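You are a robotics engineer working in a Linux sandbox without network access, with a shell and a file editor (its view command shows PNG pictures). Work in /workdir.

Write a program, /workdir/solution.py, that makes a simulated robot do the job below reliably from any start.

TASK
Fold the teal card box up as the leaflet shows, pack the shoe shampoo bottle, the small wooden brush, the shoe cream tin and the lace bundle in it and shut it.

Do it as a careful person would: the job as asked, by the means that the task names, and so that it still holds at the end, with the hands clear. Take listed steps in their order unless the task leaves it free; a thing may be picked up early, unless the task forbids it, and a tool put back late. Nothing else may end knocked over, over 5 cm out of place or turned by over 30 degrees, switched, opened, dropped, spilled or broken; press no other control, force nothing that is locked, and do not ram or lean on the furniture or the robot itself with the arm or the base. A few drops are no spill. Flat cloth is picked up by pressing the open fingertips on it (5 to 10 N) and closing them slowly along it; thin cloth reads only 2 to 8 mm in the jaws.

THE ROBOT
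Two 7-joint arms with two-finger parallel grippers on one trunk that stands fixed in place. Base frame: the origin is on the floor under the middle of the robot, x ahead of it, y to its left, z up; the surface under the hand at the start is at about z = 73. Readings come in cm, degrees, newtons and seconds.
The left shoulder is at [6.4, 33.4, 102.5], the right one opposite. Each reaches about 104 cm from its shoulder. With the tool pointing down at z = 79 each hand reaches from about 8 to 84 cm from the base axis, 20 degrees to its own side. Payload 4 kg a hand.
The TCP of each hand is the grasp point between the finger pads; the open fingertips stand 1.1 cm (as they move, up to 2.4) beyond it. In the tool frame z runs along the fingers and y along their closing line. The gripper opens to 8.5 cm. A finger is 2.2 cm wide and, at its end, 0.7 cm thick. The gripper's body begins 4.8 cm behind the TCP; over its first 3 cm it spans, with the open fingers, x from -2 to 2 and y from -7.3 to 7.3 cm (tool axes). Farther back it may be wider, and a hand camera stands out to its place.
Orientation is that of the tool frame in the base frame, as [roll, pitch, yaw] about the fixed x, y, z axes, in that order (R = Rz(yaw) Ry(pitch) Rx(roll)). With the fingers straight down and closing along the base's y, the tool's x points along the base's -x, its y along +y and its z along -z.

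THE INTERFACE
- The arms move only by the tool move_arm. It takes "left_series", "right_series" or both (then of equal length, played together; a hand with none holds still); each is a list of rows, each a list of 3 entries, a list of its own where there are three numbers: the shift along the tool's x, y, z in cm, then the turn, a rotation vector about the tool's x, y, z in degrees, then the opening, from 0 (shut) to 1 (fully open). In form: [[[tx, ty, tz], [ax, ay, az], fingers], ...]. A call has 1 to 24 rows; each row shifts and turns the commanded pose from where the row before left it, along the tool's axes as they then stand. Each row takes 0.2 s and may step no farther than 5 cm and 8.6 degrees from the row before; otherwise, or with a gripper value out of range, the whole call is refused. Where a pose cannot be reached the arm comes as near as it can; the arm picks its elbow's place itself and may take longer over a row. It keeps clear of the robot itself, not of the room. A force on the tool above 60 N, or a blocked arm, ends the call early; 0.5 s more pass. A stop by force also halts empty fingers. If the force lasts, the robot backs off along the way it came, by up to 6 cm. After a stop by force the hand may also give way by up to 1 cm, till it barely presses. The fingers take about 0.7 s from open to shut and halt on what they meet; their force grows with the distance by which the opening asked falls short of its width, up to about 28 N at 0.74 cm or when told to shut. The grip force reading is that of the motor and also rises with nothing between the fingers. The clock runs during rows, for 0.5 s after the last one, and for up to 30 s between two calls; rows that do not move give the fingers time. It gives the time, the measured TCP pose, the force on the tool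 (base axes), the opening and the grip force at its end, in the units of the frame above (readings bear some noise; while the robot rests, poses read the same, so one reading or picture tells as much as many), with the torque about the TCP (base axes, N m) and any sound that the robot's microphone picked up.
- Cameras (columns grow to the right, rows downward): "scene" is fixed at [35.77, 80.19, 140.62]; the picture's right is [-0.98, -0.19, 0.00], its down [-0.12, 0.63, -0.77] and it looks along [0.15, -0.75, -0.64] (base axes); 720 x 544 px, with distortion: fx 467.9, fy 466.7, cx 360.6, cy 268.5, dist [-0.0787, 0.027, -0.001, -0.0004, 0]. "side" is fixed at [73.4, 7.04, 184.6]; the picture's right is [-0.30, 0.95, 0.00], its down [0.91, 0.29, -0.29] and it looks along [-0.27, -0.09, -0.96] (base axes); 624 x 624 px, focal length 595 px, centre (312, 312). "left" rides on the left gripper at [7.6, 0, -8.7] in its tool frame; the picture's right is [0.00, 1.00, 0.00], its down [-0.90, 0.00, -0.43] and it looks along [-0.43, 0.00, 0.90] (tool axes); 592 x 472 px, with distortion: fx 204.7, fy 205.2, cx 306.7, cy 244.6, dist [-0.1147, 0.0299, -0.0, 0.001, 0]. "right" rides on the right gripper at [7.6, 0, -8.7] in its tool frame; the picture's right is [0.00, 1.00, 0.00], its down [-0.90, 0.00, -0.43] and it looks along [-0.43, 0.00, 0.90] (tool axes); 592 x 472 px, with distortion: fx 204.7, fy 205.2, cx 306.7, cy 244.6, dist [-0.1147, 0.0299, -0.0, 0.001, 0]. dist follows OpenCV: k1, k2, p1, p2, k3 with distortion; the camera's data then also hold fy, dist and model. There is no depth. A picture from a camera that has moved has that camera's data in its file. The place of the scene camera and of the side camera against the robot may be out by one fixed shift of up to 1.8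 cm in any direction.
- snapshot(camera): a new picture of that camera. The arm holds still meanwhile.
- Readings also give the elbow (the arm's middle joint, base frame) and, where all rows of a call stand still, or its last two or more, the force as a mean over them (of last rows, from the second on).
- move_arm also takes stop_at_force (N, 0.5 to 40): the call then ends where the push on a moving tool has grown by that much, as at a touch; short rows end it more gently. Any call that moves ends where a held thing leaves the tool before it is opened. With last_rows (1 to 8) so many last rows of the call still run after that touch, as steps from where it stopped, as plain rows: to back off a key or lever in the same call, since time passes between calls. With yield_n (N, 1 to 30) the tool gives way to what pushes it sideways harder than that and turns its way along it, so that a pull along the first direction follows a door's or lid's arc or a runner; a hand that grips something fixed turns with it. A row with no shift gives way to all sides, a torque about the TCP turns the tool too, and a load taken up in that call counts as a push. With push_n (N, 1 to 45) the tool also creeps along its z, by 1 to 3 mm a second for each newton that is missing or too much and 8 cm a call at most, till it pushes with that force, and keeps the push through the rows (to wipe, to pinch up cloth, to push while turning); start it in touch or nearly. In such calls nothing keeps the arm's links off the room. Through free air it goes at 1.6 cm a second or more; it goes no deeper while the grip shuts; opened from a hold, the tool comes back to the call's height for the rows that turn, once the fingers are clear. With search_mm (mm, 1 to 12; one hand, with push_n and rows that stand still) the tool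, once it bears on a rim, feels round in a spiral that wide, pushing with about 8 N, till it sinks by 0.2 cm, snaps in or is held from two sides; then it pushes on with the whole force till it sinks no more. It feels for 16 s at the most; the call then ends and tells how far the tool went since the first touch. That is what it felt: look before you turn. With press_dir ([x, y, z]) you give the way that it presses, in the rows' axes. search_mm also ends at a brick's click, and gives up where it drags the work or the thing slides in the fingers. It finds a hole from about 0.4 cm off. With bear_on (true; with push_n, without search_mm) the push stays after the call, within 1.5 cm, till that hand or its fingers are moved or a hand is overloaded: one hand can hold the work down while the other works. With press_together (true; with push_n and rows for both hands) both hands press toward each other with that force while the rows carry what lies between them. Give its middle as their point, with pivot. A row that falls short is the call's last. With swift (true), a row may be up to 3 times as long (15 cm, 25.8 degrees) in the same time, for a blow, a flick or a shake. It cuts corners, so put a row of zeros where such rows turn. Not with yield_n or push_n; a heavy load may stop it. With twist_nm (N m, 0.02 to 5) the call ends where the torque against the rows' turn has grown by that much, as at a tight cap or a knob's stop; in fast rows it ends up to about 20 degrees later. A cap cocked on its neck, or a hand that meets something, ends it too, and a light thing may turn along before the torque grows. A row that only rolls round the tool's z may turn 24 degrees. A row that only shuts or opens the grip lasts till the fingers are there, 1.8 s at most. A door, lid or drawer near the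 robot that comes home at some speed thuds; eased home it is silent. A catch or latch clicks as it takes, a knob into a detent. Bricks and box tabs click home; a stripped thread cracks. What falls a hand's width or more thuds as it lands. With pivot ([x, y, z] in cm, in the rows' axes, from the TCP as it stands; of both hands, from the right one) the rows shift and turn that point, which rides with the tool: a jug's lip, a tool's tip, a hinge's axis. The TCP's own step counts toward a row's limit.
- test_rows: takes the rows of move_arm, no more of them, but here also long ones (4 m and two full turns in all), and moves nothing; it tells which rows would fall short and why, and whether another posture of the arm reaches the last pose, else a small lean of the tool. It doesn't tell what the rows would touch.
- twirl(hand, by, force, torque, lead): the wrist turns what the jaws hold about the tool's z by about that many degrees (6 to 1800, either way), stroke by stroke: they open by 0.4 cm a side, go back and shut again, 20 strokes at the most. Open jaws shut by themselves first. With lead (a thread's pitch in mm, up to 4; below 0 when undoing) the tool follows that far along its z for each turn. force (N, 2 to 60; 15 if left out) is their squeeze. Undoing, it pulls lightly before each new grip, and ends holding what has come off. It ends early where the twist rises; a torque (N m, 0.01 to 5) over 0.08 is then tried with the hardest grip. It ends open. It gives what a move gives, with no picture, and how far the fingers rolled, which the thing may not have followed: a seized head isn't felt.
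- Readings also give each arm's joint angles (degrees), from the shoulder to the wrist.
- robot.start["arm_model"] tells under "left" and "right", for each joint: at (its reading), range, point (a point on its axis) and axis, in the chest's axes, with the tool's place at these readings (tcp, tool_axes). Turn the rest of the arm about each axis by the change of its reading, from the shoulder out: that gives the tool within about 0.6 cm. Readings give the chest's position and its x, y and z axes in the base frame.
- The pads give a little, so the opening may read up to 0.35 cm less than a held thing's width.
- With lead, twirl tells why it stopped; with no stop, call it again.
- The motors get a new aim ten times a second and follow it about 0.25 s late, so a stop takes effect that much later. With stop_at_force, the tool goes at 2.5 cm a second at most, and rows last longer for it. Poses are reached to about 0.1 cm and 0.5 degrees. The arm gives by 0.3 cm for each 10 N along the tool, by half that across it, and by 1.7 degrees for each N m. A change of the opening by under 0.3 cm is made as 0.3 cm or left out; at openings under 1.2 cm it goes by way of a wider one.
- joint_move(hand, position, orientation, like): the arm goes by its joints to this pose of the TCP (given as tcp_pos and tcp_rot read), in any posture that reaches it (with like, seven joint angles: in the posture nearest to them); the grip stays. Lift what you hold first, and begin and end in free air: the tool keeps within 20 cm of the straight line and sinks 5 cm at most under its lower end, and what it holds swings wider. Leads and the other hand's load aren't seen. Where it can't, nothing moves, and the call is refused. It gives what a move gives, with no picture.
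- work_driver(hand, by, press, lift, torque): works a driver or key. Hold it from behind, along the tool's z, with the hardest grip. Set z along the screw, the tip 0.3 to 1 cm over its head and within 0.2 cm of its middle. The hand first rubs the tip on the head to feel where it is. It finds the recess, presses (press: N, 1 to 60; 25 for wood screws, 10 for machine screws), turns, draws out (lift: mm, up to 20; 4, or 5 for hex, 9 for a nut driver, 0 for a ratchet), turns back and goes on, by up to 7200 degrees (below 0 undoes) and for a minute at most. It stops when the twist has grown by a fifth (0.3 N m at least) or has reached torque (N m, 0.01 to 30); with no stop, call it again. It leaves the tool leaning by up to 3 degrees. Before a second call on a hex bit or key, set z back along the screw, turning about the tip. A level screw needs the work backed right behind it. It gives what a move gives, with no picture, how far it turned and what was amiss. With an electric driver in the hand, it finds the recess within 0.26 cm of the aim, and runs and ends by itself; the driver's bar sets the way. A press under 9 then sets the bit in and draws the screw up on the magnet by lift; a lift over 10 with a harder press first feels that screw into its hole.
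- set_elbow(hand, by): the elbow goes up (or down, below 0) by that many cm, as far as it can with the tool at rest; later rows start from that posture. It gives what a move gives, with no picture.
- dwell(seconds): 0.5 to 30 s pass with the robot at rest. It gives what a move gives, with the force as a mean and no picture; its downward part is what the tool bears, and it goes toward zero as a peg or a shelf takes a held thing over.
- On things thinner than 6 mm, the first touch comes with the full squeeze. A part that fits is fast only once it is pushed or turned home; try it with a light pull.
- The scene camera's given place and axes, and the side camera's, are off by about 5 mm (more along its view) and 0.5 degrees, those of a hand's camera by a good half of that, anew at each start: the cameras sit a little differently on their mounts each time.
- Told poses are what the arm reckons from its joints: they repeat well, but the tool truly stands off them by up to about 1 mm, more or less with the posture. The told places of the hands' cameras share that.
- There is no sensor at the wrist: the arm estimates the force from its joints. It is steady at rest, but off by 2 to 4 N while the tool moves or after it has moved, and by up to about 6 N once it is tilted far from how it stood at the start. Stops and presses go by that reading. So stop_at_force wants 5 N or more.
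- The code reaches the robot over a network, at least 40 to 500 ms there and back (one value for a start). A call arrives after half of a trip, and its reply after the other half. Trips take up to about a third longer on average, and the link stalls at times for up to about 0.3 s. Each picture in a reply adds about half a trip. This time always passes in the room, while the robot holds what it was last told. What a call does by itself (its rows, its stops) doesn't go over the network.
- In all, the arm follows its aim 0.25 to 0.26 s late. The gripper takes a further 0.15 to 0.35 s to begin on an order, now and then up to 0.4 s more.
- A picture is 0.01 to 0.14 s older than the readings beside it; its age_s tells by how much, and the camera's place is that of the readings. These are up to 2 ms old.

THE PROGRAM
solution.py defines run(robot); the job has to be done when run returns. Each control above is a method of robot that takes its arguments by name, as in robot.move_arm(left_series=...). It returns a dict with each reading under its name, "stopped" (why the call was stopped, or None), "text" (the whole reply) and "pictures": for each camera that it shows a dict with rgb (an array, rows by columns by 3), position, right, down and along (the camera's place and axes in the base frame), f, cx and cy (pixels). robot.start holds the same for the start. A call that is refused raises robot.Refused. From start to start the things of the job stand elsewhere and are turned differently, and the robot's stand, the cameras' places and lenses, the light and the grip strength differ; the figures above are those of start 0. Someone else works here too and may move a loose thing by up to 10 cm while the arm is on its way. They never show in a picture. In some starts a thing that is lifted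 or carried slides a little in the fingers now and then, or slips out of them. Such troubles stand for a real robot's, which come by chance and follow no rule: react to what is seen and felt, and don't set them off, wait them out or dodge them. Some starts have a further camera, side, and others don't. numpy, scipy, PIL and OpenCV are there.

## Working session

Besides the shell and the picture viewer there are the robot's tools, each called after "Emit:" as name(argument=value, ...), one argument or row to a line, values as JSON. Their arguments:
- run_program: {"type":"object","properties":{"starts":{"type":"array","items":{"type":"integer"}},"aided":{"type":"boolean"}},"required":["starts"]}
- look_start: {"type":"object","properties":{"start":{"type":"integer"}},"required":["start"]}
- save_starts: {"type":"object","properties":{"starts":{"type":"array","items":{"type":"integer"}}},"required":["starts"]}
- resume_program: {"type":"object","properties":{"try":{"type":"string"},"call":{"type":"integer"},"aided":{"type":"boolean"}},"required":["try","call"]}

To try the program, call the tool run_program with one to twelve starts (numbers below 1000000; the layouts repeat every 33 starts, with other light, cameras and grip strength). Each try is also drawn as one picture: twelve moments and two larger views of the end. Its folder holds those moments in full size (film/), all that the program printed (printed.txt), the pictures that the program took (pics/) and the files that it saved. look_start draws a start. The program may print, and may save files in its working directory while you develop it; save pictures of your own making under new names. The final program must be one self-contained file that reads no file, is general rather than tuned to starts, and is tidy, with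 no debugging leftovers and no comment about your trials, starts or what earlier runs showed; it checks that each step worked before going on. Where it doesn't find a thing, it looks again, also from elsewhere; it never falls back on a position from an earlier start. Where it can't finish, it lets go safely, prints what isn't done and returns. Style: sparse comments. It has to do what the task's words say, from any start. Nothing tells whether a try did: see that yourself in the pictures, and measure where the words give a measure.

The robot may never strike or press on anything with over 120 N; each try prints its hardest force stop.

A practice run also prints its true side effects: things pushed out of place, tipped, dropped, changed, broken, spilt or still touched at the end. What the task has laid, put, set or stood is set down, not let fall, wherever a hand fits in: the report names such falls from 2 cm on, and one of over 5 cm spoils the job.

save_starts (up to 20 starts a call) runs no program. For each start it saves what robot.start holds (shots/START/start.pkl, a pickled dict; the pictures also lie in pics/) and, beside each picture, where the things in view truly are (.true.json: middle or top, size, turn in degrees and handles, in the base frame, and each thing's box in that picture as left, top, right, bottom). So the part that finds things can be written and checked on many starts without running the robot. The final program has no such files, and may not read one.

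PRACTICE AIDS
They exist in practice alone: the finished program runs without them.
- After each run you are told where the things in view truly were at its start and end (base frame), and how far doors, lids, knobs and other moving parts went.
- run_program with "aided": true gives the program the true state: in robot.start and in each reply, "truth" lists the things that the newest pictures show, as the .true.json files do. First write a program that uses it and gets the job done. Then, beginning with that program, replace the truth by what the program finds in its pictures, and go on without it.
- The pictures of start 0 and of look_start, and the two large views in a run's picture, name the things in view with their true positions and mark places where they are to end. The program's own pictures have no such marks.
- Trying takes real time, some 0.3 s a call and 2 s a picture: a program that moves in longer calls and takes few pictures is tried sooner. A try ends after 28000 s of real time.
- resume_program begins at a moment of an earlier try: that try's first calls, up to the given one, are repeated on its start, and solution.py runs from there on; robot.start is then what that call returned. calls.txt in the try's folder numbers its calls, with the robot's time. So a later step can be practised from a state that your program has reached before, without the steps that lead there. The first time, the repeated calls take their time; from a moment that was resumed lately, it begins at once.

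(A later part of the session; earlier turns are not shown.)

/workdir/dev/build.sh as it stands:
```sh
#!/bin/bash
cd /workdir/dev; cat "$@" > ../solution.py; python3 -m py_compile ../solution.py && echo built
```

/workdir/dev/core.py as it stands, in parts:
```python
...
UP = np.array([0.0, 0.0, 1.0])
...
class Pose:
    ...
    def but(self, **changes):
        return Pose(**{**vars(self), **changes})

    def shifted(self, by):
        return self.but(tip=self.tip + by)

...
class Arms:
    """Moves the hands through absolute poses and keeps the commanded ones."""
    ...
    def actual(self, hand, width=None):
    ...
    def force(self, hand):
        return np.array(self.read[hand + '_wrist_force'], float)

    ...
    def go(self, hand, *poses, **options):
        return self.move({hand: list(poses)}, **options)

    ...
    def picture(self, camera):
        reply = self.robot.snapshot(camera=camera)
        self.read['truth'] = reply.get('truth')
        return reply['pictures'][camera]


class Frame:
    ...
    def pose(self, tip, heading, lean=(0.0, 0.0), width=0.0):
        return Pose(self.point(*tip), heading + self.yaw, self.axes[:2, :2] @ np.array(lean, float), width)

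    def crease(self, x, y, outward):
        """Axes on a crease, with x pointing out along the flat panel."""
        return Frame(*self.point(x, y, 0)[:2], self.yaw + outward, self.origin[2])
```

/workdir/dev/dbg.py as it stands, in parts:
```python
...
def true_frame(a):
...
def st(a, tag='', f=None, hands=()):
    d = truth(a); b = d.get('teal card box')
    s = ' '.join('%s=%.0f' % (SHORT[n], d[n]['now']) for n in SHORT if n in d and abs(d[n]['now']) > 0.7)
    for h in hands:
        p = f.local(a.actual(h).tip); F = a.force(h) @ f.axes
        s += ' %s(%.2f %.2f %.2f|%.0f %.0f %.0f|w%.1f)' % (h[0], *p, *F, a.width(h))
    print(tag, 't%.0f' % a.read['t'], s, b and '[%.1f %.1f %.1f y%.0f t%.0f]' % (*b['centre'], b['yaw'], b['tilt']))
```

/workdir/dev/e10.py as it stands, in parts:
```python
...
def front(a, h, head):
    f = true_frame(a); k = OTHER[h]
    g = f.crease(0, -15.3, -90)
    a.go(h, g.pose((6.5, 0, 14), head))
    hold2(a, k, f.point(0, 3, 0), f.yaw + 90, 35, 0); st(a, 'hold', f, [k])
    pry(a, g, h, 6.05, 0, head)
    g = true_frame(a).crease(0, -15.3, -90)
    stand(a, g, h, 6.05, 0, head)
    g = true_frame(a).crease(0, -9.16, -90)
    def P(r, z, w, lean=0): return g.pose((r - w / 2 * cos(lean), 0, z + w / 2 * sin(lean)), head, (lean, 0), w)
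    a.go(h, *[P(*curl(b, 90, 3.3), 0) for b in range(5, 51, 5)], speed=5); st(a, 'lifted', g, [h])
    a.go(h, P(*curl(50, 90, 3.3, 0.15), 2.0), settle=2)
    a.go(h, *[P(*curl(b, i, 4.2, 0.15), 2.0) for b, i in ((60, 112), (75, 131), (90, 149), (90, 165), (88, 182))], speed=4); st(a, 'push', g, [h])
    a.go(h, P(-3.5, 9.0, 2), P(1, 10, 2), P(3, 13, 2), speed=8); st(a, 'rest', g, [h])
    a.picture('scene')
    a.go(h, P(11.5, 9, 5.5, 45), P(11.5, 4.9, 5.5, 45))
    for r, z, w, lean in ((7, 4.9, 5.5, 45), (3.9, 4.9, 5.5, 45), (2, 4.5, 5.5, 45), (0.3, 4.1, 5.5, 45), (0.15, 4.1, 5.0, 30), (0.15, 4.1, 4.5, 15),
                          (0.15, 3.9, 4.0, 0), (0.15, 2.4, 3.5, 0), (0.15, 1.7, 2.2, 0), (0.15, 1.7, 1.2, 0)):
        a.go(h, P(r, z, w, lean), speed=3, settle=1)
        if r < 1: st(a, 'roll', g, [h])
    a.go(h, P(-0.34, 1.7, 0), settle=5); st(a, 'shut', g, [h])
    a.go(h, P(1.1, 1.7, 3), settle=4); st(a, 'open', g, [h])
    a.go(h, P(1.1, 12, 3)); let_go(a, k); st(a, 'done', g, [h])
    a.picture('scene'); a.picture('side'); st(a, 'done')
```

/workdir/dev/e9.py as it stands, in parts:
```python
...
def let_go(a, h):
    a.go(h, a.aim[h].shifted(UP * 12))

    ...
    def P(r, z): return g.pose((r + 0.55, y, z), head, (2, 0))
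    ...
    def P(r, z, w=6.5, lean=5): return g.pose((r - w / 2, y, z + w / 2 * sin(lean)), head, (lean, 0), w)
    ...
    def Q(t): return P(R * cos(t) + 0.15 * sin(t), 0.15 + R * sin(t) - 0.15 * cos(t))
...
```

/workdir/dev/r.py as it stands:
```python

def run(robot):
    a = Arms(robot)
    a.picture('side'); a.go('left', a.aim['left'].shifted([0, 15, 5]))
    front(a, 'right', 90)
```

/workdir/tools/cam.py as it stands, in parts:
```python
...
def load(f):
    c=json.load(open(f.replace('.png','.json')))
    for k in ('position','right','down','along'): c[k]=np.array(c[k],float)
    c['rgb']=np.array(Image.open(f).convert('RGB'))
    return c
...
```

View /workdir/start0/pics/000_scene.png

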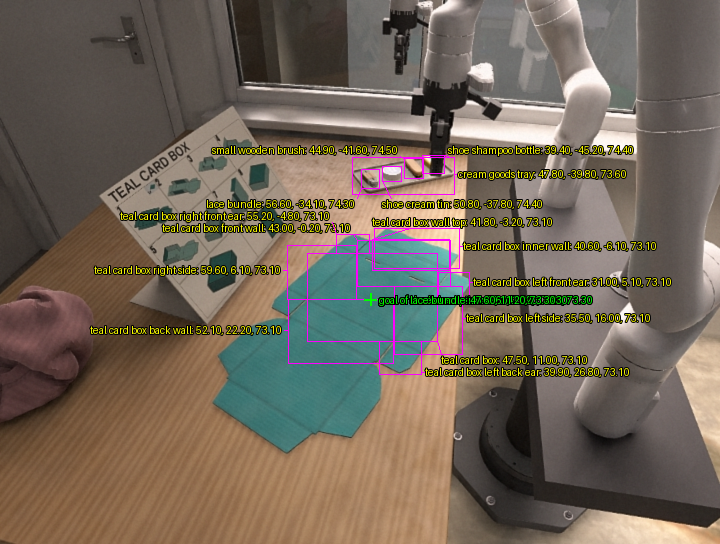

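```bash
cd /workdir
python3 - <<'E'
s=open('dev/e10.py').read()
i=s.index("    a.go(h, P(-0.34, 1.7, 0), settle=5)")
s=s[:i]+'''    def Q(z, lean, y=-2.5, w=1.3): return g.pose((-0.38, y, z), head, (0, -lean), w)
    a.go(h, Q(2.6, 0, 0), Q(2.8, 15, -1), Q(3.0, 32), speed=3, settle=1); st(a, 'leaned', g, [h])
    for z in (2.6, 2.2, 1.8, 1.4, 1.0, 0.6, 0.2):
        a.go(h, Q(z, 32), speed=2, settle=1); st(a, 'press', g, [h])
        if a.force(h)[2] > 38: break
    a.go(h, Q(3, 32)); a.go(h, Q(3, 32, w=3), settle=4); st(a, 'open', g, [h])
    a.go(h, Q(12, 20, w=3)); let_go(a, k); st(a, 'done', g, [h])
    a.picture('scene'); a.picture('side'); st(a, 'done')
'''
open('dev/e10.py','w').write(s)
E
dev/build.sh core.py dbg.py e9.py e10.py r.py
```

```text
built
```

Emit:
resume_program(
  try="026_start1",
  call=100,
  aided=true,
)

```text
start 1: the program ran to its end; ended at 333 s after 47 calls; force stops 0; side effects: none; picture: runs/028_start1/film.png
truly, at the start (base frame, cm): teal card box middle [63.1, 17.9, 73.1], turned 28.0 degrees; shoe shampoo bottle middle [57.8, -14.7, 74.4], turned 73.0 degrees; teal card box inside top [63.0, 18.0, 73.3], turned 28.0 degrees; small wooden brush middle [64.1, -16.7, 74.5], turned 68.0 degrees; shoe cream tin middle [70.7, -19.0, 74.4], turned 71.0 degrees; lace bundle middle [77.3, -21.2, 74.3], turned 75.0 degrees; teal card box left back ear middle [46.0, 22.1, 73.1], turned to 0.0 degrees (shut 90.0, open 0.0); teal card box left side middle [51.6, 11.7, 73.1], turned to 0.0 degrees (shut 90.0, open 0.0); teal card box back wall middle [57.4, 28.5, 73.1], turned to -0.0 degrees (shut 90.0, open 0.0); cream goods tray middle [67.3, -17.8, 73.6], turned 71.0 degrees; teal card box left lid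 wing middle [41.2, 33.4, 73.1], turned to 0.0 degrees (shut 90.0, open 0.0); teal card box left front ear middle [57.1, 1.4, 73.1], turned to -0.0 degrees (shut 90.0, open 0.0); teal card box lid middle [51.9, 38.7, 73.1], turned to -0.0 degrees (shut 90.0, open 0.0); teal card box front wall middle [68.8, 7.2, 73.1], turned to -0.0 degrees (shut 90.0, open 0.0); teal card box right back ear middle [69.0, 34.4, 73.1], turned to 0.0 degrees (shut 90.0, open 0.0); teal card box wall top middle [70.3, 4.4, 73.1], turned to 0.0 degrees (shut 90.0, open 0.0)
truly, at the end (base frame, cm): teal card box middle [56.7, 17.3, 73.2], turned -1.0 degrees; shoe shampoo bottle middle [57.8, -14.7, 74.4], turned 73.0 degrees; teal card box inside top [56.7, 17.4, 73.3], turned -1.0 degrees; small wooden brush middle [64.1, -16.7, 74.5], turned 68.0 degrees; shoe cream tin middle [70.7, -19.0, 74.4], turned 71.0 degrees; lace bundle middle [77.3, -21.2, 74.3], turned 75.0 degrees; teal card box inner wall middle [56.5, 7.0, 79.7], turned to 71.8 degrees (shut 90.0, open 0.0); teal card box wall top middle [56.5, 4.5, 78.1], turned to 30.1 degrees (shut 90.0, open 0.0); teal card box left front ear middle [49.2, 8.5, 76.2], turned to 88.2 degrees (shut 90.0, open 0.0); teal card box front wall middle [56.5, 6.3, 75.4], turned to 51.9 degrees (shut 90.0, open 0.0); teal card box right back ear middle [64.4, 26.3, 76.3], turned to 83.7 degrees (shut 90.0, open 0.0); teal card box left back ear middle [49.6, 26.5, 76.2], turned to 84.2 degrees (shut 90.0, open 0.0); teal card box right front ear middle [64.0, 8.2, 76.3], turned to 88.2 degrees (shut 90.0, open 0.0); teal card box back wall middle [57.0, 29.4, 73.2], turned to 0.0 degrees (shut 90.0, open 0.0); teal card box left side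 middle [46.5, 17.5, 76.1], turned to 87.8 degrees (shut 90.0, open 0.0); teal card box right side middle [67.1, 17.1, 76.1], turned to 85.6 degrees (shut 90.0, open 0.0)
truly, parts that move: teal card box left back ear turns from 90 (shut) to 0 (open) degrees: 0 at the start, -34 to 150.5 on the way, 84.2 at the end; teal card box left side turns from 90 (shut) to 0 (open) degrees: 0 at the start, -0.1 to 148.4 on the way, 87.8 at the end; teal card box back wall turns from 90 (shut) to 0 (open) degrees: -0 at the start, -0.4 to 5 on the way, 0 at the end; teal card box left lid wing turns from 90 (shut) to 0 (open) degrees: 0 at the start, 0 to 0.1 on the way, 0 at the end; teal card box left front ear turns from 90 (shut) to 0 (open) degrees: -0 at the start, -34.1 to 150.8 on the way, 88.2 at the end; teal card box lid turns from 90 (shut) to 0 (open) degrees: -0 at the start, -0 to -0 on the way, -0 at the end; teal card box front wall turns from 90 (shut) to 0 (open) degrees: -0 at the start, -1.3 to 90.5 on the way, 51.9 at the end; teal card box right back ear turns from 90 (shut) to 0 (open) degrees: 0 at the start, -20.3 to 150.1 on the way, 83.7 at the end
1 IW=82 r(-5.56 0.03 6.51|-0 0 5|w2.0) [57.1 17.9 73.1 y1 t0]
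rest t293 LS=85 RS=84 lfe=88 rfe=88 lbe=84 rbe=84 FW=45 WT=1 IW=40 r(2.02 -0.03 12.90|-1 1 0|w2.0) [57.1 17.9 73.1 y1 t0]
roll t304 LS=85 RS=84 lfe=90 rfe=90 lbe=84 rbe=84 FW=90 WT=8 IW=64 r(-1.65 0.00 5.97|2 1 2|w5.5) [57.1 17.9 73.1 y1 t0]
roll t306 LS=85 RS=84 lfe=91 rfe=91 lbe=84 rbe=84 FW=90 WT=10 IW=79 r(-2.04 0.11 5.47|3 2 1|w5.0) [57.1 17.9 73.1 y1 t0]
roll t307 LS=84 RS=84 lfe=91 rfe=91 lbe=84 rbe=84 FW=90 WT=11 IW=98 r(-1.96 0.11 4.76|3 1 5|w4.4) [57.1 17.9 73.1 y1 t0]
roll t308 LS=84 RS=84 lfe=91 rfe=91 lbe=84 rbe=84 FW=90 WT=11 IW=115 r(-1.77 0.16 4.11|4 -1 6|w3.9) [57.1 17.9 73.1 y1 t0]
roll t311 LS=85 RS=85 lfe=90 rfe=90 lbe=84 rbe=84 FW=90 WT=15 IW=122 r(-1.59 0.22 3.18|5 -1 14|w3.6) [57.1 17.9 73.1 y1 t0]
roll t312 LS=86 RS=86 lfe=90 rfe=90 lbe=84 rbe=84 FW=90 WT=24 IW=124 r(-1.18 0.26 2.89|3 -2 18|w2.8) [57.1 17.9 73.1 y1 t0]
roll t313 LS=87 RS=87 lfe=90 rfe=90 lbe=84 rbe=84 FW=90 WT=37 IW=125 r(-0.73 0.26 2.70|2 1 15|w1.9) [57.1 17.9 73.1 y1 t0]
leaned t316 LS=87 RS=87 lfe=90 rfe=90 lbe=84 rbe=84 FW=90 WT=50 IW=122 r(-0.25 -1.91 2.96|0 10 3|w1.4) [56.7 17.6 73.1 y-1 t0]
press t317 LS=88 RS=88 lfe=90 rfe=90 lbe=84 rbe=84 FW=90 WT=50 IW=122 r(-0.25 -1.95 2.95|1 8 8|w1.4) [56.7 17.6 73.1 y-1 t0]
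press t318 LS=88 RS=88 lfe=90 rfe=90 lbe=84 rbe=84 FW=90 WT=51 IW=122 r(-0.24 -2.05 2.66|3 5 11|w1.4) [56.7 17.6 73.1 y-1 t0]
press t319 LS=88 RS=88 lfe=90 rfe=90 lbe=84 rbe=84 FW=90 WT=52 IW=121 r(-0.24 -2.15 2.24|3 4 10|w1.4) [56.7 17.6 73.1 y-1 t0]
press t321 LS=88 RS=88 lfe=90 rfe=90 lbe=84 rbe=84 FW=90 WT=54 IW=120 r(-0.26 -2.28 1.63|2 2 8|w1.4) [56.7 17.6 73.1 y-1 t0]
press t322 LS=88 RS=88 lfe=90 rfe=90 lbe=84 rbe=84 FW=90 WT=54 IW=121 r(-0.25 -2.29 1.27|2 1 8|w1.4) [56.7 17.6 73.1 y-1 t0]
  ! 324 stopped in row 2 (right hand): the held thing left the tool; the commanded pose is now the measured one
press t325 LS=88 RS=88 lfe=90 rfe=90 lbe=84 rbe=84 FW=90 WT=55 IW=120 r(-0.26 -2.31 0.93|2 1 10|w1.4) [56.7 17.6 73.1 y-1 t0]
press t326 LS=88 RS=88 lfe=90 rfe=90 lbe=84 rbe=84 FW=90 WT=55 IW=120 r(-0.27 -2.30 0.90|4 -1 15|w1.4) [56.7 17.6 73.1 y-1 t0]
open t329 LS=88 RS=88 lfe=90 rfe=90 lbe=84 rbe=84 FW=89 WT=43 IW=111 r(-0.43 -2.38 3.02|-3 1 2|w3.0) [56.7 17.4 73.1 y-1 t0]
done t332 LS=88 RS=86 lfe=88 rfe=88 lbe=84 rbe=84 FW=52 WT=30 IW=72 r(-0.39 -2.42 12.04|0 0 1|w3.0) [56.7 17.3 73.2 y-1 t0]
done t332 LS=88 RS=86 lfe=88 rfe=88 lbe=84 rbe=84 FW=52 WT=30 IW=72 [56.7 17.3 73.2 y-1 t0]
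```

```bash
cd /workdir && ls runs/028_start1/film runs/028_start1/pics && sed -n '120,150p' runs/028_start1/calls.txt | tr '\n' ';'
```

```text
runs/028_start1/film:
00_0s.png
01_22s.png
02_51s.png
03_68s.png
04_96s.png
05_114s.png
06_144s.png
07_171s.png
08_221s.png
09_262s.png
10_311s.png
11_333s.png

runs/028_start1/pics:
132_side.json
132_side.png
155_scene.json
155_scene.png
182_scene.json
182_scene.png
183_side.json
183_side.png
120 293.4 s move_arm;121 293.7 s snapshot;122 296.3 s move_arm;123 298.8 s move_arm;124 301.0 s move_arm;125 302.7 s move_arm;126 304.3 s move_arm;127 305.8 s move_arm;128 307.2 s move_arm;129 308.5 s move_arm;130 310.6 s move_arm;131 312.1 s move_arm;132 313.2 s move_arm;133 315.6 s move_arm;134 316.8 s move_arm;135 317.9 s move_arm;136 319.1 s move_arm;137 320.7 s move_arm;138 321.9 s move_arm;139 323.5 s move_arm;140 324.6 s move_arm;141 325.9 s move_arm;142 326.9 s move_arm;143 329.1 s move_arm;144 330.4 s move_arm;145 332.5 s move_arm;146 332.8 s snapshot;147 333.2 s snapshot;
```

View /workdir/runs/028_start1/film.png

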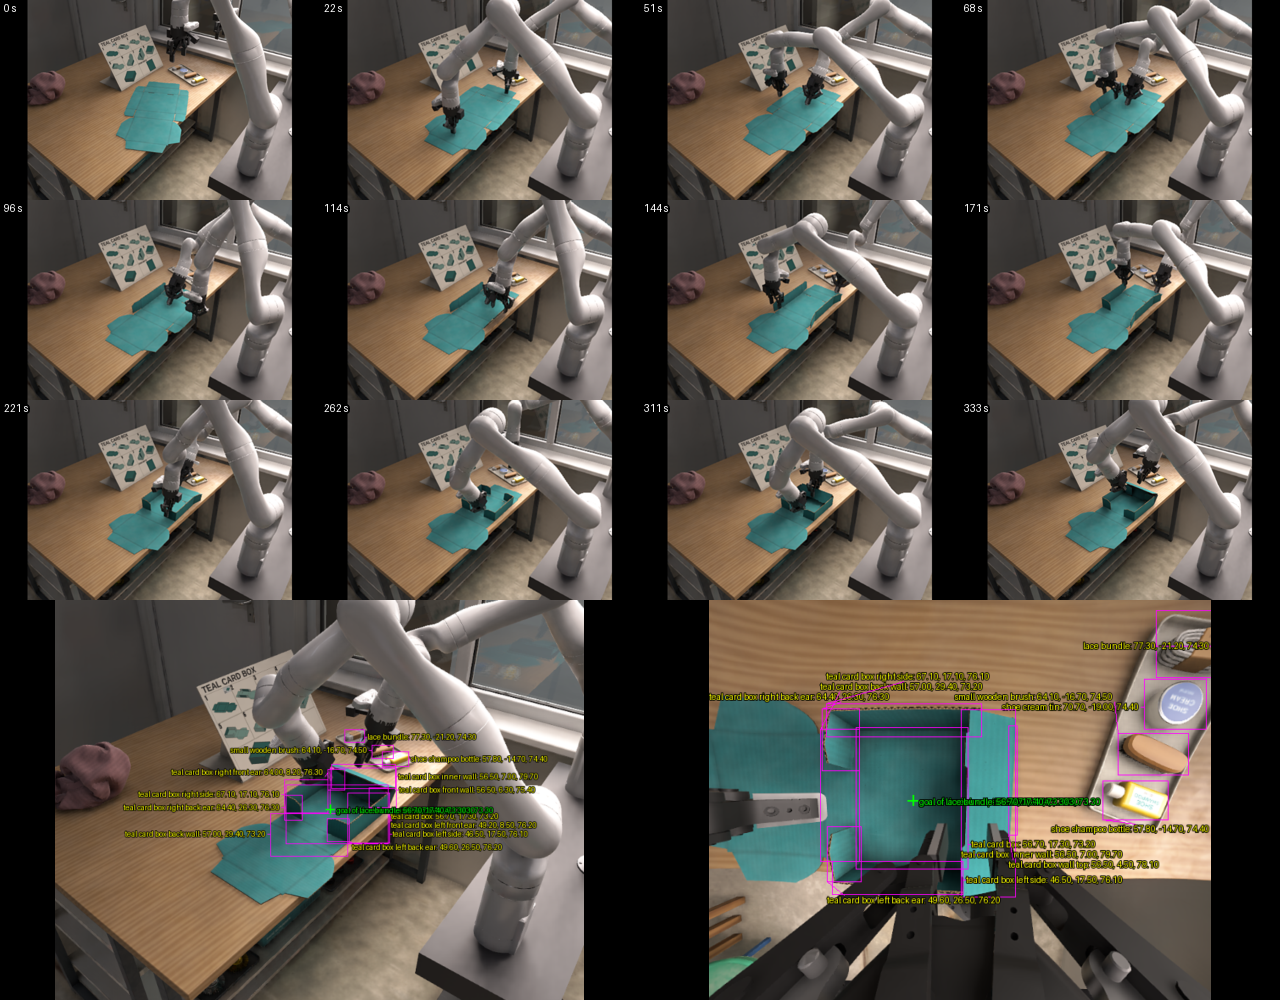

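```bash
cd /workdir && cat > dev/r.py <<'E'

def run(robot):
    a = Arms(robot)
    a.picture('side')
    h, k, head = 'right', 'left', 90
    g = true_frame(a).crease(0, -9.16, -90)
    a.aim[h] = g.pose((0.15 - 0.6, 0, 1.7), head, (0, 0), 1.2)
    def Q(z, lean, y=-2.5, w=1.3): return g.pose((-0.38, y, z), head, (0, -lean), w)
    a.go(h, Q(2.6, 0, 0), Q(2.8, 15, 0), Q(3.3, 32, 0), Q(3.6, 48, 1), speed=3, settle=1); st(a, 'leaned', g, [h])
    for z in (3.0, 2.5, 2.0, 1.5, 1.0, 0.5, 0):
        a.go(h, Q(z, 48, 1), speed=2, settle=1); st(a, 'press', g, [h])
        if a.force(h)[2] > 38: break
    a.go(h, Q(3.3, 45, 1), Q(2.6, 20, 2), Q(2.4, 0, 3), speed=3, settle=1); st(a, 'back', g, [h])
    let_go(a, k); a.aim[k] = a.actual(k, 0)
    g = true_frame(a).crease(0, -9.16, -90)
    def K(z): return g.pose((-0.38, -5, z), 90, (-25, -25), 0)
    a.go(k, K(14), K(7.5), settle=1); st(a, 'above', g, [h, k])
    for z in (6.8, 6.3, 5.8, 5.3, 4.8, 4.3):
        a.go(k, K(z), speed=2, settle=1); st(a, 'top', g, [h, k])
        if a.force(k)[2] > 42: break
    a.go(k, K(14))
    a.go(h, a.aim[h].but(width=3), settle=4); st(a, 'open', g, [h])
    a.go(h, a.aim[h].shifted(UP * 10)); st(a, 'done', g, [h])
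    a.picture('scene'); a.picture('side'); st(a, 'done')
E
dev/build.sh core.py dbg.py e9.py e10.py r.py
```

```text
built
```

Emit:
resume_program(
  try="028_start1",
  call=132,
  aided=true,
)

```text
start 1: the program ran to its end; ended at 353 s after 25 calls; force stops 0; side effects: none; picture: runs/029_start1/film.png
truly, at the start (base frame, cm): teal card box middle [63.1, 17.9, 73.1], turned 28.0 degrees; shoe shampoo bottle middle [57.8, -14.7, 74.4], turned 73.0 degrees; teal card box inside top [63.0, 18.0, 73.3], turned 28.0 degrees; small wooden brush middle [64.1, -16.7, 74.5], turned 68.0 degrees; shoe cream tin middle [70.7, -19.0, 74.4], turned 71.0 degrees; lace bundle middle [77.3, -21.2, 74.3], turned 75.0 degrees; teal card box left back ear middle [46.0, 22.1, 73.1], turned to 0.0 degrees (shut 90.0, open 0.0); teal card box left side middle [51.6, 11.7, 73.1], turned to 0.0 degrees (shut 90.0, open 0.0); teal card box back wall middle [57.4, 28.5, 73.1], turned to -0.0 degrees (shut 90.0, open 0.0); cream goods tray middle [67.3, -17.8, 73.6], turned 71.0 degrees; teal card box left lid wing middle [41.2, 33.4, 73.1], turned to 0.0 degrees (shut 90.0, open 0.0); teal card box left front ear middle [57.1, 1.4, 73.1], turned to -0.0 degrees (shut 90.0, open 0.0); teal card box lid middle [51.9, 38.7, 73.1], turned to -0.0 degrees (shut 90.0, open 0.0); teal card box front wall middle [68.8, 7.2, 73.1], turned to -0.0 degrees (shut 90.0, open 0.0); teal card box right back ear middle [69.0, 34.4, 73.1], turned to 0.0 degrees (shut 90.0, open 0.0); teal card box wall top middle [70.3, 4.4, 73.1], turned to 0.0 degrees (shut 90.0, open 0.0)
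truly, at the end (base frame, cm): teal card box middle [58.8, 19.0, 73.2], turned 0.0 degrees; shoe shampoo bottle middle [57.8, -14.7, 74.4], turned 73.0 degrees; teal card box inside top [58.8, 19.2, 73.3], turned 0.0 degrees; small wooden brush middle [64.1, -16.7, 74.5], turned 68.0 degrees; shoe cream tin middle [70.7, -19.0, 74.4], turned 71.0 degrees; lace bundle middle [77.3, -21.2, 74.3], turned 75.0 degrees; teal card box inner wall middle [58.8, 9.1, 79.2], turned to 72.0 degrees (shut 90.0, open 0.0); teal card box wall top middle [58.8, 6.3, 78.1], turned to 39.5 degrees (shut 90.0, open 0.0); teal card box front wall middle [58.8, 8.1, 75.4], turned to 51.9 degrees (shut 90.0, open 0.0); teal card box right front ear middle [66.2, 10.1, 76.3], turned to 87.8 degrees (shut 90.0, open 0.0); teal card box left front ear middle [51.5, 10.1, 76.2], turned to 88.1 degrees (shut 90.0, open 0.0); teal card box left side middle [48.5, 19.0, 76.1], turned to 87.8 degrees (shut 90.0, open 0.0); teal card box right side middle [69.1, 19.1, 76.1], turned to 85.7 degrees (shut 90.0, open 0.0); teal card box left back ear middle [51.4, 28.2, 76.2], turned to 84.2 degrees (shut 90.0, open 0.0); teal card box right back ear middle [66.2, 28.2, 76.3], turned to 83.7 degrees (shut 90.0, open 0.0); teal card box back wall middle [58.8, 31.1, 73.2], turned to -0.0 degrees (shut 90.0, open 0.0)
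truly, parts that move: teal card box left back ear turns from 90 (shut) to 0 (open) degrees: 0 at the start, 0 to 84.2 on the way, 84.2 at the end; teal card box left side turns from 90 (shut) to 0 (open) degrees: 0 at the start, 0 to 91.1 on the way, 87.8 at the end; teal card box back wall turns from 90 (shut) to 0 (open) degrees: -0 at the start, -0.4 to 1.6 on the way, -0 at the end; teal card box left lid wing turns from 90 (shut) to 0 (open) degrees: 0 at the start, 0 to 0 on the way, 0 at the end; teal card box left front ear turns from 90 (shut) to 0 (open) degrees: -0 at the start, -0 to 91.3 on the way, 88.1 at the end; teal card box lid turns from 90 (shut) to 0 (open) degrees: -0 at the start, -0 to 0.2 on the way, -0 at the end; teal card box front wall turns from 90 (shut) to 0 (open) degrees: -0 at the start, -0 to 90.5 on the way, 51.9 at the end; teal card box right back ear turns from 90 (shut) to 0 (open) degrees: 0 at the start, 0 to 83.7 on the way, 83.7 at the end
rfe=90 lbe=84 rbe=84 FW=90 WT=53 IW=121 r(-0.47 1.10 2.87|1 -1 9|w1.3) [57.2 17.9 73.1 y1 t0]
press t321 LS=88 RS=88 lfe=90 rfe=90 lbe=84 rbe=84 FW=90 WT=53 IW=121 r(-0.48 1.14 2.59|2 -2 14|w1.3) [57.2 17.9 73.1 y1 t0]
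press t322 LS=88 RS=88 lfe=90 rfe=90 lbe=84 rbe=84 FW=90 WT=54 IW=121 r(-0.49 1.14 2.42|4 -2 20|w1.3) [57.2 17.9 73.1 y1 t0]
press t323 LS=88 RS=88 lfe=90 rfe=90 lbe=84 rbe=84 FW=90 WT=54 IW=121 r(-0.49 1.12 2.34|6 -4 26|w1.3) [57.3 17.9 73.1 y1 t0]
press t325 LS=88 RS=88 lfe=90 rfe=90 lbe=84 rbe=84 FW=90 WT=54 IW=120 r(-0.51 1.12 2.27|8 -6 34|w1.3) [57.3 17.9 73.1 y1 t0]
  ! 328 stopped in row 3 (right hand): the held thing left the tool; the commanded pose is now the measured one
press t330 LS=91 RS=88 lfe=90 rfe=90 lbe=84 rbe=84 FW=90 WT=67 IW=107 r(-0.63 1.29 2.14|4 -2 36|w1.4) [57.4 17.9 73.1 y2 t0]
  ! 332 stopped in row 6 (right hand): the held thing left the tool; the commanded pose is now the measured one
back t334 LS=90 RS=88 lfe=90 rfe=90 lbe=84 rbe=84 FW=90 WT=59 IW=114 r(-0.38 2.97 2.52|1 -1 1|w1.3) [58.9 17.8 73.1 y2 t0]
above t339 LS=90 RS=88 lfe=90 rfe=90 lbe=84 rbe=84 FW=90 WT=58 IW=116 BW=1 r(-0.43 1.05 2.28|-0 1 -1|w1.3) l(-0.34 -4.93 7.53|-0 -2 2|w0.0) [59.1 17.7 73.5 y1 t1]
top t340 LS=90 RS=88 lfe=90 rfe=90 lbe=84 rbe=84 FW=90 WT=58 IW=116 r(-0.44 1.02 2.24|0 1 -3|w1.3) l(-0.39 -4.80 7.06|-0 -2 7|w0.0) [59.1 17.7 73.4 y1 t2]
top t342 LS=90 RS=88 lfe=90 rfe=90 lbe=84 rbe=84 FW=90 WT=60 IW=114 r(-0.44 1.03 2.26|1 1 -3|w1.4) l(-0.42 -4.70 6.92|-1 -1 13|w0.0) [59.1 17.7 73.2 y1 t0]
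top t343 LS=89 RS=88 lfe=90 rfe=90 lbe=84 rbe=84 FW=90 WT=69 IW=105 r(-0.42 1.02 2.28|1 1 -3|w1.4) l(-0.42 -4.67 6.82|-3 -3 21|w0.0) [59.1 17.7 73.2 y1 t0]
top t344 LS=89 RS=88 lfe=90 rfe=90 lbe=84 rbe=84 FW=90 WT=71 IW=103 r(-0.41 1.02 2.29|2 2 -3|w1.3) l(-0.43 -4.67 6.80|-4 -6 30|w0.0) [59.1 17.7 73.2 y1 t0]
top t346 LS=89 RS=88 lfe=90 rfe=90 lbe=84 rbe=84 FW=90 WT=71 IW=103 r(-0.41 1.02 2.31|2 2 -3|w1.3) l(-0.42 -4.67 6.78|-5 -8 38|w0.0) [59.1 17.7 73.2 y1 t0]
top t347 LS=89 RS=88 lfe=90 rfe=90 lbe=84 rbe=84 FW=89 WT=72 IW=102 r(-0.39 1.03 2.33|2 2 -3|w1.4) l(-0.39 -4.65 6.77|-6 -10 48|w0.0) [59.1 17.7 73.2 y1 t0]
open t351 LS=88 RS=88 lfe=89 rfe=89 lbe=84 rbe=84 FW=88 WT=54 IW=98 r(-0.49 1.07 2.54|-1 3 2|w3.0) [59.2 17.2 73.2 y1 t0]
done t352 LS=88 RS=86 lfe=88 rfe=88 lbe=84 rbe=84 FW=52 WT=40 IW=72 r(-0.49 0.99 12.33|0 2 0|w3.0) [58.8 19.0 73.2 y0 t0]
done t352 LS=88 RS=86 lfe=88 rfe=88 lbe=84 rbe=84 FW=52 WT=40 IW=72 [58.8 19.0 73.2 y0 t0]
```

```bash
cd /workdir && cut -c1-200 runs/029_start1/printed.txt | sed 's/lbe=84 rbe=84//' | head -14
```

```text
leaned t317 LS=88 RS=88 lfe=90 rfe=90  FW=90 WT=51 IW=122 r(-0.51 0.80 3.29|0 -4 2|w1.3) [57.2 17.9 73.1 y1 t0]
press t318 LS=88 RS=88 lfe=90 rfe=90  FW=90 WT=52 IW=121 r(-0.50 0.92 3.22|2 -5 8|w1.3) [57.2 17.9 73.1 y1 t0]
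press t319 LS=88 RS=88 lfe=90 rfe=90  FW=90 WT=53 IW=121 r(-0.47 1.10 2.87|1 -1 9|w1.3) [57.2 17.9 73.1 y1 t0]
press t321 LS=88 RS=88 lfe=90 rfe=90  FW=90 WT=53 IW=121 r(-0.48 1.14 2.59|2 -2 14|w1.3) [57.2 17.9 73.1 y1 t0]
press t322 LS=88 RS=88 lfe=90 rfe=90  FW=90 WT=54 IW=121 r(-0.49 1.14 2.42|4 -2 20|w1.3) [57.2 17.9 73.1 y1 t0]
press t323 LS=88 RS=88 lfe=90 rfe=90  FW=90 WT=54 IW=121 r(-0.49 1.12 2.34|6 -4 26|w1.3) [57.3 17.9 73.1 y1 t0]
press t325 LS=88 RS=88 lfe=90 rfe=90  FW=90 WT=54 IW=120 r(-0.51 1.12 2.27|8 -6 34|w1.3) [57.3 17.9 73.1 y1 t0]
  ! 328 stopped in row 3 (right hand): the held thing left the tool; the commanded pose is now the measured one
press t330 LS=91 RS=88 lfe=90 rfe=90  FW=90 WT=67 IW=107 r(-0.63 1.29 2.14|4 -2 36|w1.4) [57.4 17.9 73.1 y2 t0]
  ! 332 stopped in row 6 (right hand): the held thing left the tool; the commanded pose is now the measured one
back t334 LS=90 RS=88 lfe=90 rfe=90  FW=90 WT=59 IW=114 r(-0.38 2.97 2.52|1 -1 1|w1.3) [58.9 17.8 73.1 y2 t0]
above t339 LS=90 RS=88 lfe=90 rfe=90  FW=90 WT=58 IW=116 BW=1 r(-0.43 1.05 2.28|-0 1 -1|w1.3) l(-0.34 -4.93 7.53|-0 -2 2|w0.0) [59.1 17.7 73.5 y1 t1]
top t340 LS=90 RS=88 lfe=90 rfe=90  FW=90 WT=58 IW=116 r(-0.44 1.02 2.24|0 1 -3|w1.3) l(-0.39 -4.80 7.06|-0 -2 7|w0.0) [59.1 17.7 73.4 y1 t2]
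top t342 LS=90 RS=88 lfe=90 rfe=90  FW=90 WT=60 IW=114 r(-0.44 1.03 2.26|1 1 -3|w1.4) l(-0.42 -4.70 6.92|-1 -1 13|w0.0) [59.1 17.7 73.2 y1 t0]
```

```bash
cd /workdir && cat > dev/r.py <<'E'

def run(robot):
    a = Arms(robot)
    a.picture('side')
    h, k, head = 'right', 'left', 90
    g = true_frame(a).crease(0, -9.16, -90)
    a.aim[h] = g.pose((0.15 - 0.6, 0, 1.7), head, (0, 0), 1.2)
    a.go(h, g.pose((-0.36, 0, 1.7), head, (0, 0), 0), settle=4); st(a, 'shut', g, [h])
    let_go(a, k); a.aim[k] = a.actual(k, 0)
    g = true_frame(a).crease(0, -9.16, -90)
    def K(z): return g.pose((-0.38, -6.5, z), 90, (-25, -25), 0)
    a.go(k, K(14), K(7.7), settle=1); st(a, 'above', g, [h, k])
    for z in (6.8, 6.3, 5.8, 5.3):
        a.go(k, K(z), speed=2, settle=1); st(a, 'top', g, [h, k])
    for w in (1.3, 0):
        a.go(h, a.aim[h].but(width=w), settle=5); st(a, 'w', g, [h, k])
    a.go(k, K(14))
    a.go(h, a.aim[h].but(width=3), settle=4); st(a, 'open', g, [h])
    a.go(h, a.aim[h].shifted(UP * 10)); st(a, 'done', g, [h])
    a.picture('scene'); a.picture('side'); st(a, 'done')
E
dev/build.sh core.py dbg.py e9.py e10.py r.py
```

```text
built
```

Emit:
resume_program(
  try="028_start1",
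  call=132,
  aided=true,
)

```text
start 1: the program ran to its end; ended at 337 s after 15 calls; force stops 0; side effects: care box front is still touched; care box inner is still touched; picture: runs/030_start1/film.png
truly, at the start (base frame, cm): teal card box middle [63.1, 17.9, 73.1], turned 28.0 degrees; shoe shampoo bottle middle [57.8, -14.7, 74.4], turned 73.0 degrees; teal card box inside top [63.0, 18.0, 73.3], turned 28.0 degrees; small wooden brush middle [64.1, -16.7, 74.5], turned 68.0 degrees; shoe cream tin middle [70.7, -19.0, 74.4], turned 71.0 degrees; lace bundle middle [77.3, -21.2, 74.3], turned 75.0 degrees; teal card box left back ear middle [46.0, 22.1, 73.1], turned to 0.0 degrees (shut 90.0, open 0.0); teal card box left side middle [51.6, 11.7, 73.1], turned to 0.0 degrees (shut 90.0, open 0.0); teal card box back wall middle [57.4, 28.5, 73.1], turned to -0.0 degrees (shut 90.0, open 0.0); cream goods tray middle [67.3, -17.8, 73.6], turned 71.0 degrees; teal card box left lid wing middle [41.2, 33.4, 73.1], turned to 0.0 degrees (shut 90.0, open 0.0); teal card box left front ear middle [57.1, 1.4, 73.1], turned to -0.0 degrees (shut 90.0, open 0.0); teal card box lid middle [51.9, 38.7, 73.1], turned to -0.0 degrees (shut 90.0, open 0.0); teal card box front wall middle [68.8, 7.2, 73.1], turned to -0.0 degrees (shut 90.0, open 0.0); teal card box right back ear middle [69.0, 34.4, 73.1], turned to 0.0 degrees (shut 90.0, open 0.0); teal card box wall top middle [70.3, 4.4, 73.1], turned to 0.0 degrees (shut 90.0, open 0.0)
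truly, at the end (base frame, cm): teal card box middle [57.8, 16.5, 80.2], turned 3.0 degrees; shoe shampoo bottle middle [57.8, -14.7, 74.4], turned 73.0 degrees; teal card box inside top [57.7, 16.7, 80.3], turned 3.0 degrees; small wooden brush middle [64.1, -16.7, 74.5], turned 68.0 degrees; shoe cream tin middle [70.7, -19.0, 74.4], turned 71.0 degrees; lace bundle middle [77.3, -21.2, 74.3], turned 75.0 degrees; teal card box wall top middle [56.8, 8.7, 87.9], turned to 47.9 degrees (shut 90.0, open 0.0); teal card box inner wall middle [57.1, 10.1, 85.5], turned to 98.9 degrees (shut 90.0, open 0.0); teal card box front wall middle [57.4, 8.0, 84.9], turned to 87.6 degrees (shut 90.0, open 0.0); teal card box right front ear middle [64.5, 8.8, 86.2], turned to 89.4 degrees (shut 90.0, open 0.0); teal card box left side middle [47.2, 16.5, 81.2], turned to 88.0 degrees (shut 90.0, open 0.0); teal card box right side middle [67.3, 17.6, 84.9], turned to 88.0 degrees (shut 90.0, open 0.0); teal card box left back ear middle [49.9, 25.6, 79.9], turned to 84.2 degrees (shut 90.0, open 0.0); teal card box right back ear middle [64.3, 26.4, 82.6], turned to 83.7 degrees (shut 90.0, open 0.0); teal card box back wall middle [57.6, 28.3, 77.9], turned to 2.1 degrees (shut 90.0, open 0.0); cream goods tray middle [67.3, -17.8, 73.6], turned 71.0 degrees
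truly, parts that move: teal card box left back ear turns from 90 (shut) to 0 (open) degrees: 0 at the start, 0 to 84.2 on the way, 84.2 at the end; teal card box left side turns from 90 (shut) to 0 (open) degrees: 0 at the start, 0 to 88.1 on the way, 88 at the end; teal card box back wall turns from 90 (shut) to 0 (open) degrees: -0 at the start, -0.5 to 2.1 on the way, 2.1 at the end; teal card box left lid wing turns from 90 (shut) to 0 (open) degrees: 0 at the start, 0 to 0 on the way, 0 at the end; teal card box left front ear turns from 90 (shut) to 0 (open) degrees: -0 at the start, -0 to -0 on the way, -0 at the end; teal card box lid turns from 90 (shut) to 0 (open) degrees: -0 at the start, -0 to -0 on the way, 0 at the end; teal card box front wall turns from 90 (shut) to 0 (open) degrees: -0 at the start, -0 to 90.5 on the way, 87.6 at the end; teal card box right back ear turns from 90 (shut) to 0 (open) degrees: 0 at the start, 0 to 83.7 on the way, 83.7 at the end
shut t316 LS=88 RS=88 rfe=90 lbe=84 rbe=84 FW=90 WT=58 IW=122 r(-0.33 0.30 2.30|4 -2 12|w0.9) [57.1 17.9 73.1 y1 t0]
above t320 LS=88 RS=88 rfe=90 lbe=84 rbe=84 FW=90 WT=59 IW=120 r(-0.42 0.42 2.29|1 2 9|w0.9) l(-0.35 -6.51 7.75|-1 -0 1|w0.0) [57.2 18.2 73.2 y1 t0]
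top t321 LS=88 RS=88 rfe=90 lbe=84 rbe=84 FW=90 WT=60 IW=120 r(-0.43 0.43 2.28|1 2 9|w0.9) l(-0.34 -6.49 6.97|2 -1 3|w0.0) [57.2 18.2 73.2 y1 t0]
top t322 LS=88 RS=88 rfe=90 lbe=84 rbe=84 FW=90 WT=60 IW=120 r(-0.41 0.42 2.27|1 3 9|w0.9) l(-0.28 -6.49 6.91|-1 -4 13|w0.0) [57.2 18.2 73.2 y1 t0]
top t324 LS=88 RS=88 rfe=90 lbe=84 rbe=84 FW=90 WT=60 IW=119 r(-0.41 0.43 2.26|1 2 7|w0.9) l(-0.27 -6.48 6.87|-1 -4 20|w0.0) [57.2 18.2 73.2 y1 t0]
top t325 LS=88 RS=88 rfe=90 lbe=84 rbe=84 FW=90 WT=61 IW=119 r(-0.41 0.44 2.26|1 3 7|w0.9) l(0.00 -6.38 6.70|1 -4 25|w0.0) [57.2 18.2 73.2 y1 t0]
w t328 LS=88 RS=88 rfe=90 lbe=84 rbe=84 FW=90 WT=64 IW=112 r(-0.46 0.35 2.26|-1 0 -0|w1.3) l(0.04 -6.39 6.67|2 -3 25|w0.0) [57.2 18.2 73.2 y1 t0]
w t331 LS=88 RS=88 rfe=90 lbe=84 rbe=84 FW=90 WT=65 IW=115 r(-0.41 0.48 2.22|-2 2 0|w0.9) l(0.03 -6.37 6.67|1 -3 26|w0.0) [57.2 18.2 73.2 y1 t0]
open t335 LS=88 RS=88 rfe=90 lbe=84 rbe=84 FW=89 WT=52 IW=104 r(-0.36 0.17 1.60|-0 1 2|w3.0) [57.1 17.2 73.2 y1 t0]
done t336 LS=88 RS=88 rfe=89 lbe=84 rbe=84 FW=88 WT=48 IW=99 BW=2 r(-0.26 0.10 11.43|0 2 -1|w3.0) [57.7 16.4 80.1 y3 t15]
done t336 LS=88 RS=88 rfe=89 lbe=84 rbe=84 FW=88 WT=48 IW=99 BW=2 [57.8 16.5 80.2 y3 t16]
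```

```bash
cd /workdir
python3 - <<'E'
import json,glob
d=json.load(open('shots/0/pics/000_scene.true.json'))
T=d if isinstance(d,list) else d.get('things',d)
for t in T:
    if any(k in t['name'] for k in('wall top','inner','front wall','inside')) or t['name']=='teal card box': print(t)
E
ls runs/0*/pics/*_left.png runs/0*/pics/*_right.png | head -40
```

```text
{'name': 'teal card box', 'centre': [47.5, 11.0, 73.1], 'size': [20.3, 18.3, 0.3], 'yaw': -22.0, 'tilt': 0, 'foot_top_z': [73.0, 73.3], 'box': [307, 253, 437, 341]}
{'name': 'teal card box inside', 'top': [47.6, 11.2, 73.3], 'size': [17.6, 14.6], 'yaw': -22.0}
{'name': 'teal card box front wall', 'centre': [43.0, -0.2, 73.1], 'moves': 'turns', 'axis': [-0.93, 0.38, 0.0], 'pivot': [44.1, 2.5, 73.1], 'now': -0.0, 'shut_open': [90.0, 0.0], 'box': [357, 240, 450, 286]}
{'name': 'teal card box wall top', 'centre': [41.8, -3.2, 73.1], 'moves': 'turns', 'axis': [-0.93, 0.38, 0.0], 'pivot': [41.9, -2.8, 73.1], 'now': -0.0, 'shut_open': [90.0, 0.0], 'box': [372, 239, 449, 270]}
{'name': 'teal card box inner wall', 'centre': [40.6, -6.1, 73.1], 'handles': [[39.8, -8.0, 73.1]], 'moves': 'turns', 'axis': [-0.93, 0.38, 0.0], 'pivot': [41.6, -3.5, 73.1], 'now': 0.0, 'shut_open': [90.0, 0.0], 'box': [374, 228, 459, 268]}
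runs/003_start0/pics/000_left.png
runs/003_start0/pics/000_right.png
runs/003_start0/pics/002_left.png
runs/003_start0/pics/004_left.png
runs/003_start0/pics/006_left.png
runs/003_start0/pics/009_left.png
runs/003_start0/pics/011_left.png
runs/003_start0/pics/014_left.png
runs/003_start0/pics/016_left.png
runs/003_start0/pics/018_left.png
runs/003_start0/pics/021_left.png
runs/003_start0/pics/025_left.png
runs/003_start0/pics/027_left.png
runs/004_start0/pics/000_left.png
runs/004_start0/pics/000_right.png
runs/005_start0/pics/000_left.png
runs/005_start0/pics/000_right.png
runs/005_start0/pics/036_right.png
runs/005_start0/pics/037_left.png
runs/006_start0/pics/000_left.png
runs/006_start0/pics/000_right.png
runs/006_start0/pics/005_right.png
runs/006_start0/pics/007_right.png
runs/006_start0/pics/010_right.png
runs/006_start0/pics/012_right.png
runs/006_start0/pics/015_right.png
runs/007_start0/pics/000_left.png
runs/007_start0/pics/000_right.png
runs/008_start0/pics/000_left.png
runs/008_start0/pics/000_right.png
runs/009_start0/pics/000_left.png
runs/009_start0/pics/000_right.png
runs/010_start0/pics/000_left.png
runs/010_start0/pics/000_right.png
runs/011_start0/pics/000_left.png
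runs/011_start0/pics/000_right.png
runs/012_start0/pics/000_left.png
runs/012_start0/pics/000_right.png
runs/013_start0/pics/000_left.png
runs/013_start0/pics/000_right.png
```

```bash
cd /workdir && cat > dev/r.py <<'E'

def run(robot):
    a = Arms(robot)
    a.picture('side')
    h, k, head = 'right', 'left', 90
    g = true_frame(a).crease(0, -9.16, -90)
    a.aim[h] = g.pose((0.15 - 0.6, 0, 1.7), head, (0, 0), 1.2)
    a.go(h, g.pose((-0.45, 0, 1.9), head, (0, 0), 1.5), g.pose((-0.45, 2, 1.9), head, (0, 0), 1.5), speed=3, settle=4); st(a, 'cage', g, [h])
    let_go(a, k); a.aim[k] = a.actual(k, 0)
    g = true_frame(a).crease(0, -9.16, -90)
    a.go(k, g.pose((-9, -3, 9), 0, (-30, 0), 0)); a.picture('left')
    def K(z): return g.pose((-0.6, -6, z), 180, (-15, -20), 0)
    a.go(k, g.pose((-9, -6, 16), 90, (-15, -20), 0), K(14), K(7.9), settle=1); st(a, 'above', g, [h, k])
    for z in (6.6, 6.0, 5.5, 5.0):
        a.go(k, K(z), speed=2, settle=1); st(a, 'top', g, [h, k])
    a.picture('right')
    for w in (1.2, 0, 1.3):
        a.go(h, a.aim[h].but(width=w), settle=5); st(a, 'w', g, [h, k])
    a.go(k, K(14))
    a.go(h, a.aim[h].but(width=6), settle=4); st(a, 'open', g, [h])
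    a.go(h, a.aim[h].shifted(UP * 10)); st(a, 'done', g, [h])
    a.picture('scene'); a.picture('side'); st(a, 'done')
E
sed -i "s/if n in d and abs(d\[n\]\['now'\]) > 0.7)/if n in d and abs(d[n]['now']) > 0.7 and 'ear' not in n[-4:] + QUIET)/; s/^_KNOWN/QUIET = ''\n_KNOWN/" dev/dbg.py; grep -n QUIET dev/dbg.py; dev/build.sh core.py dbg.py e9.py e10.py r.py
```

```text
4:QUIET = ''
30:    s = ' '.join('%s=%.0f' % (SHORT[n], d[n]['now']) for n in SHORT if n in d and abs(d[n]['now']) > 0.7 and 'ear' not in n[-4:] + QUIET)
built
```

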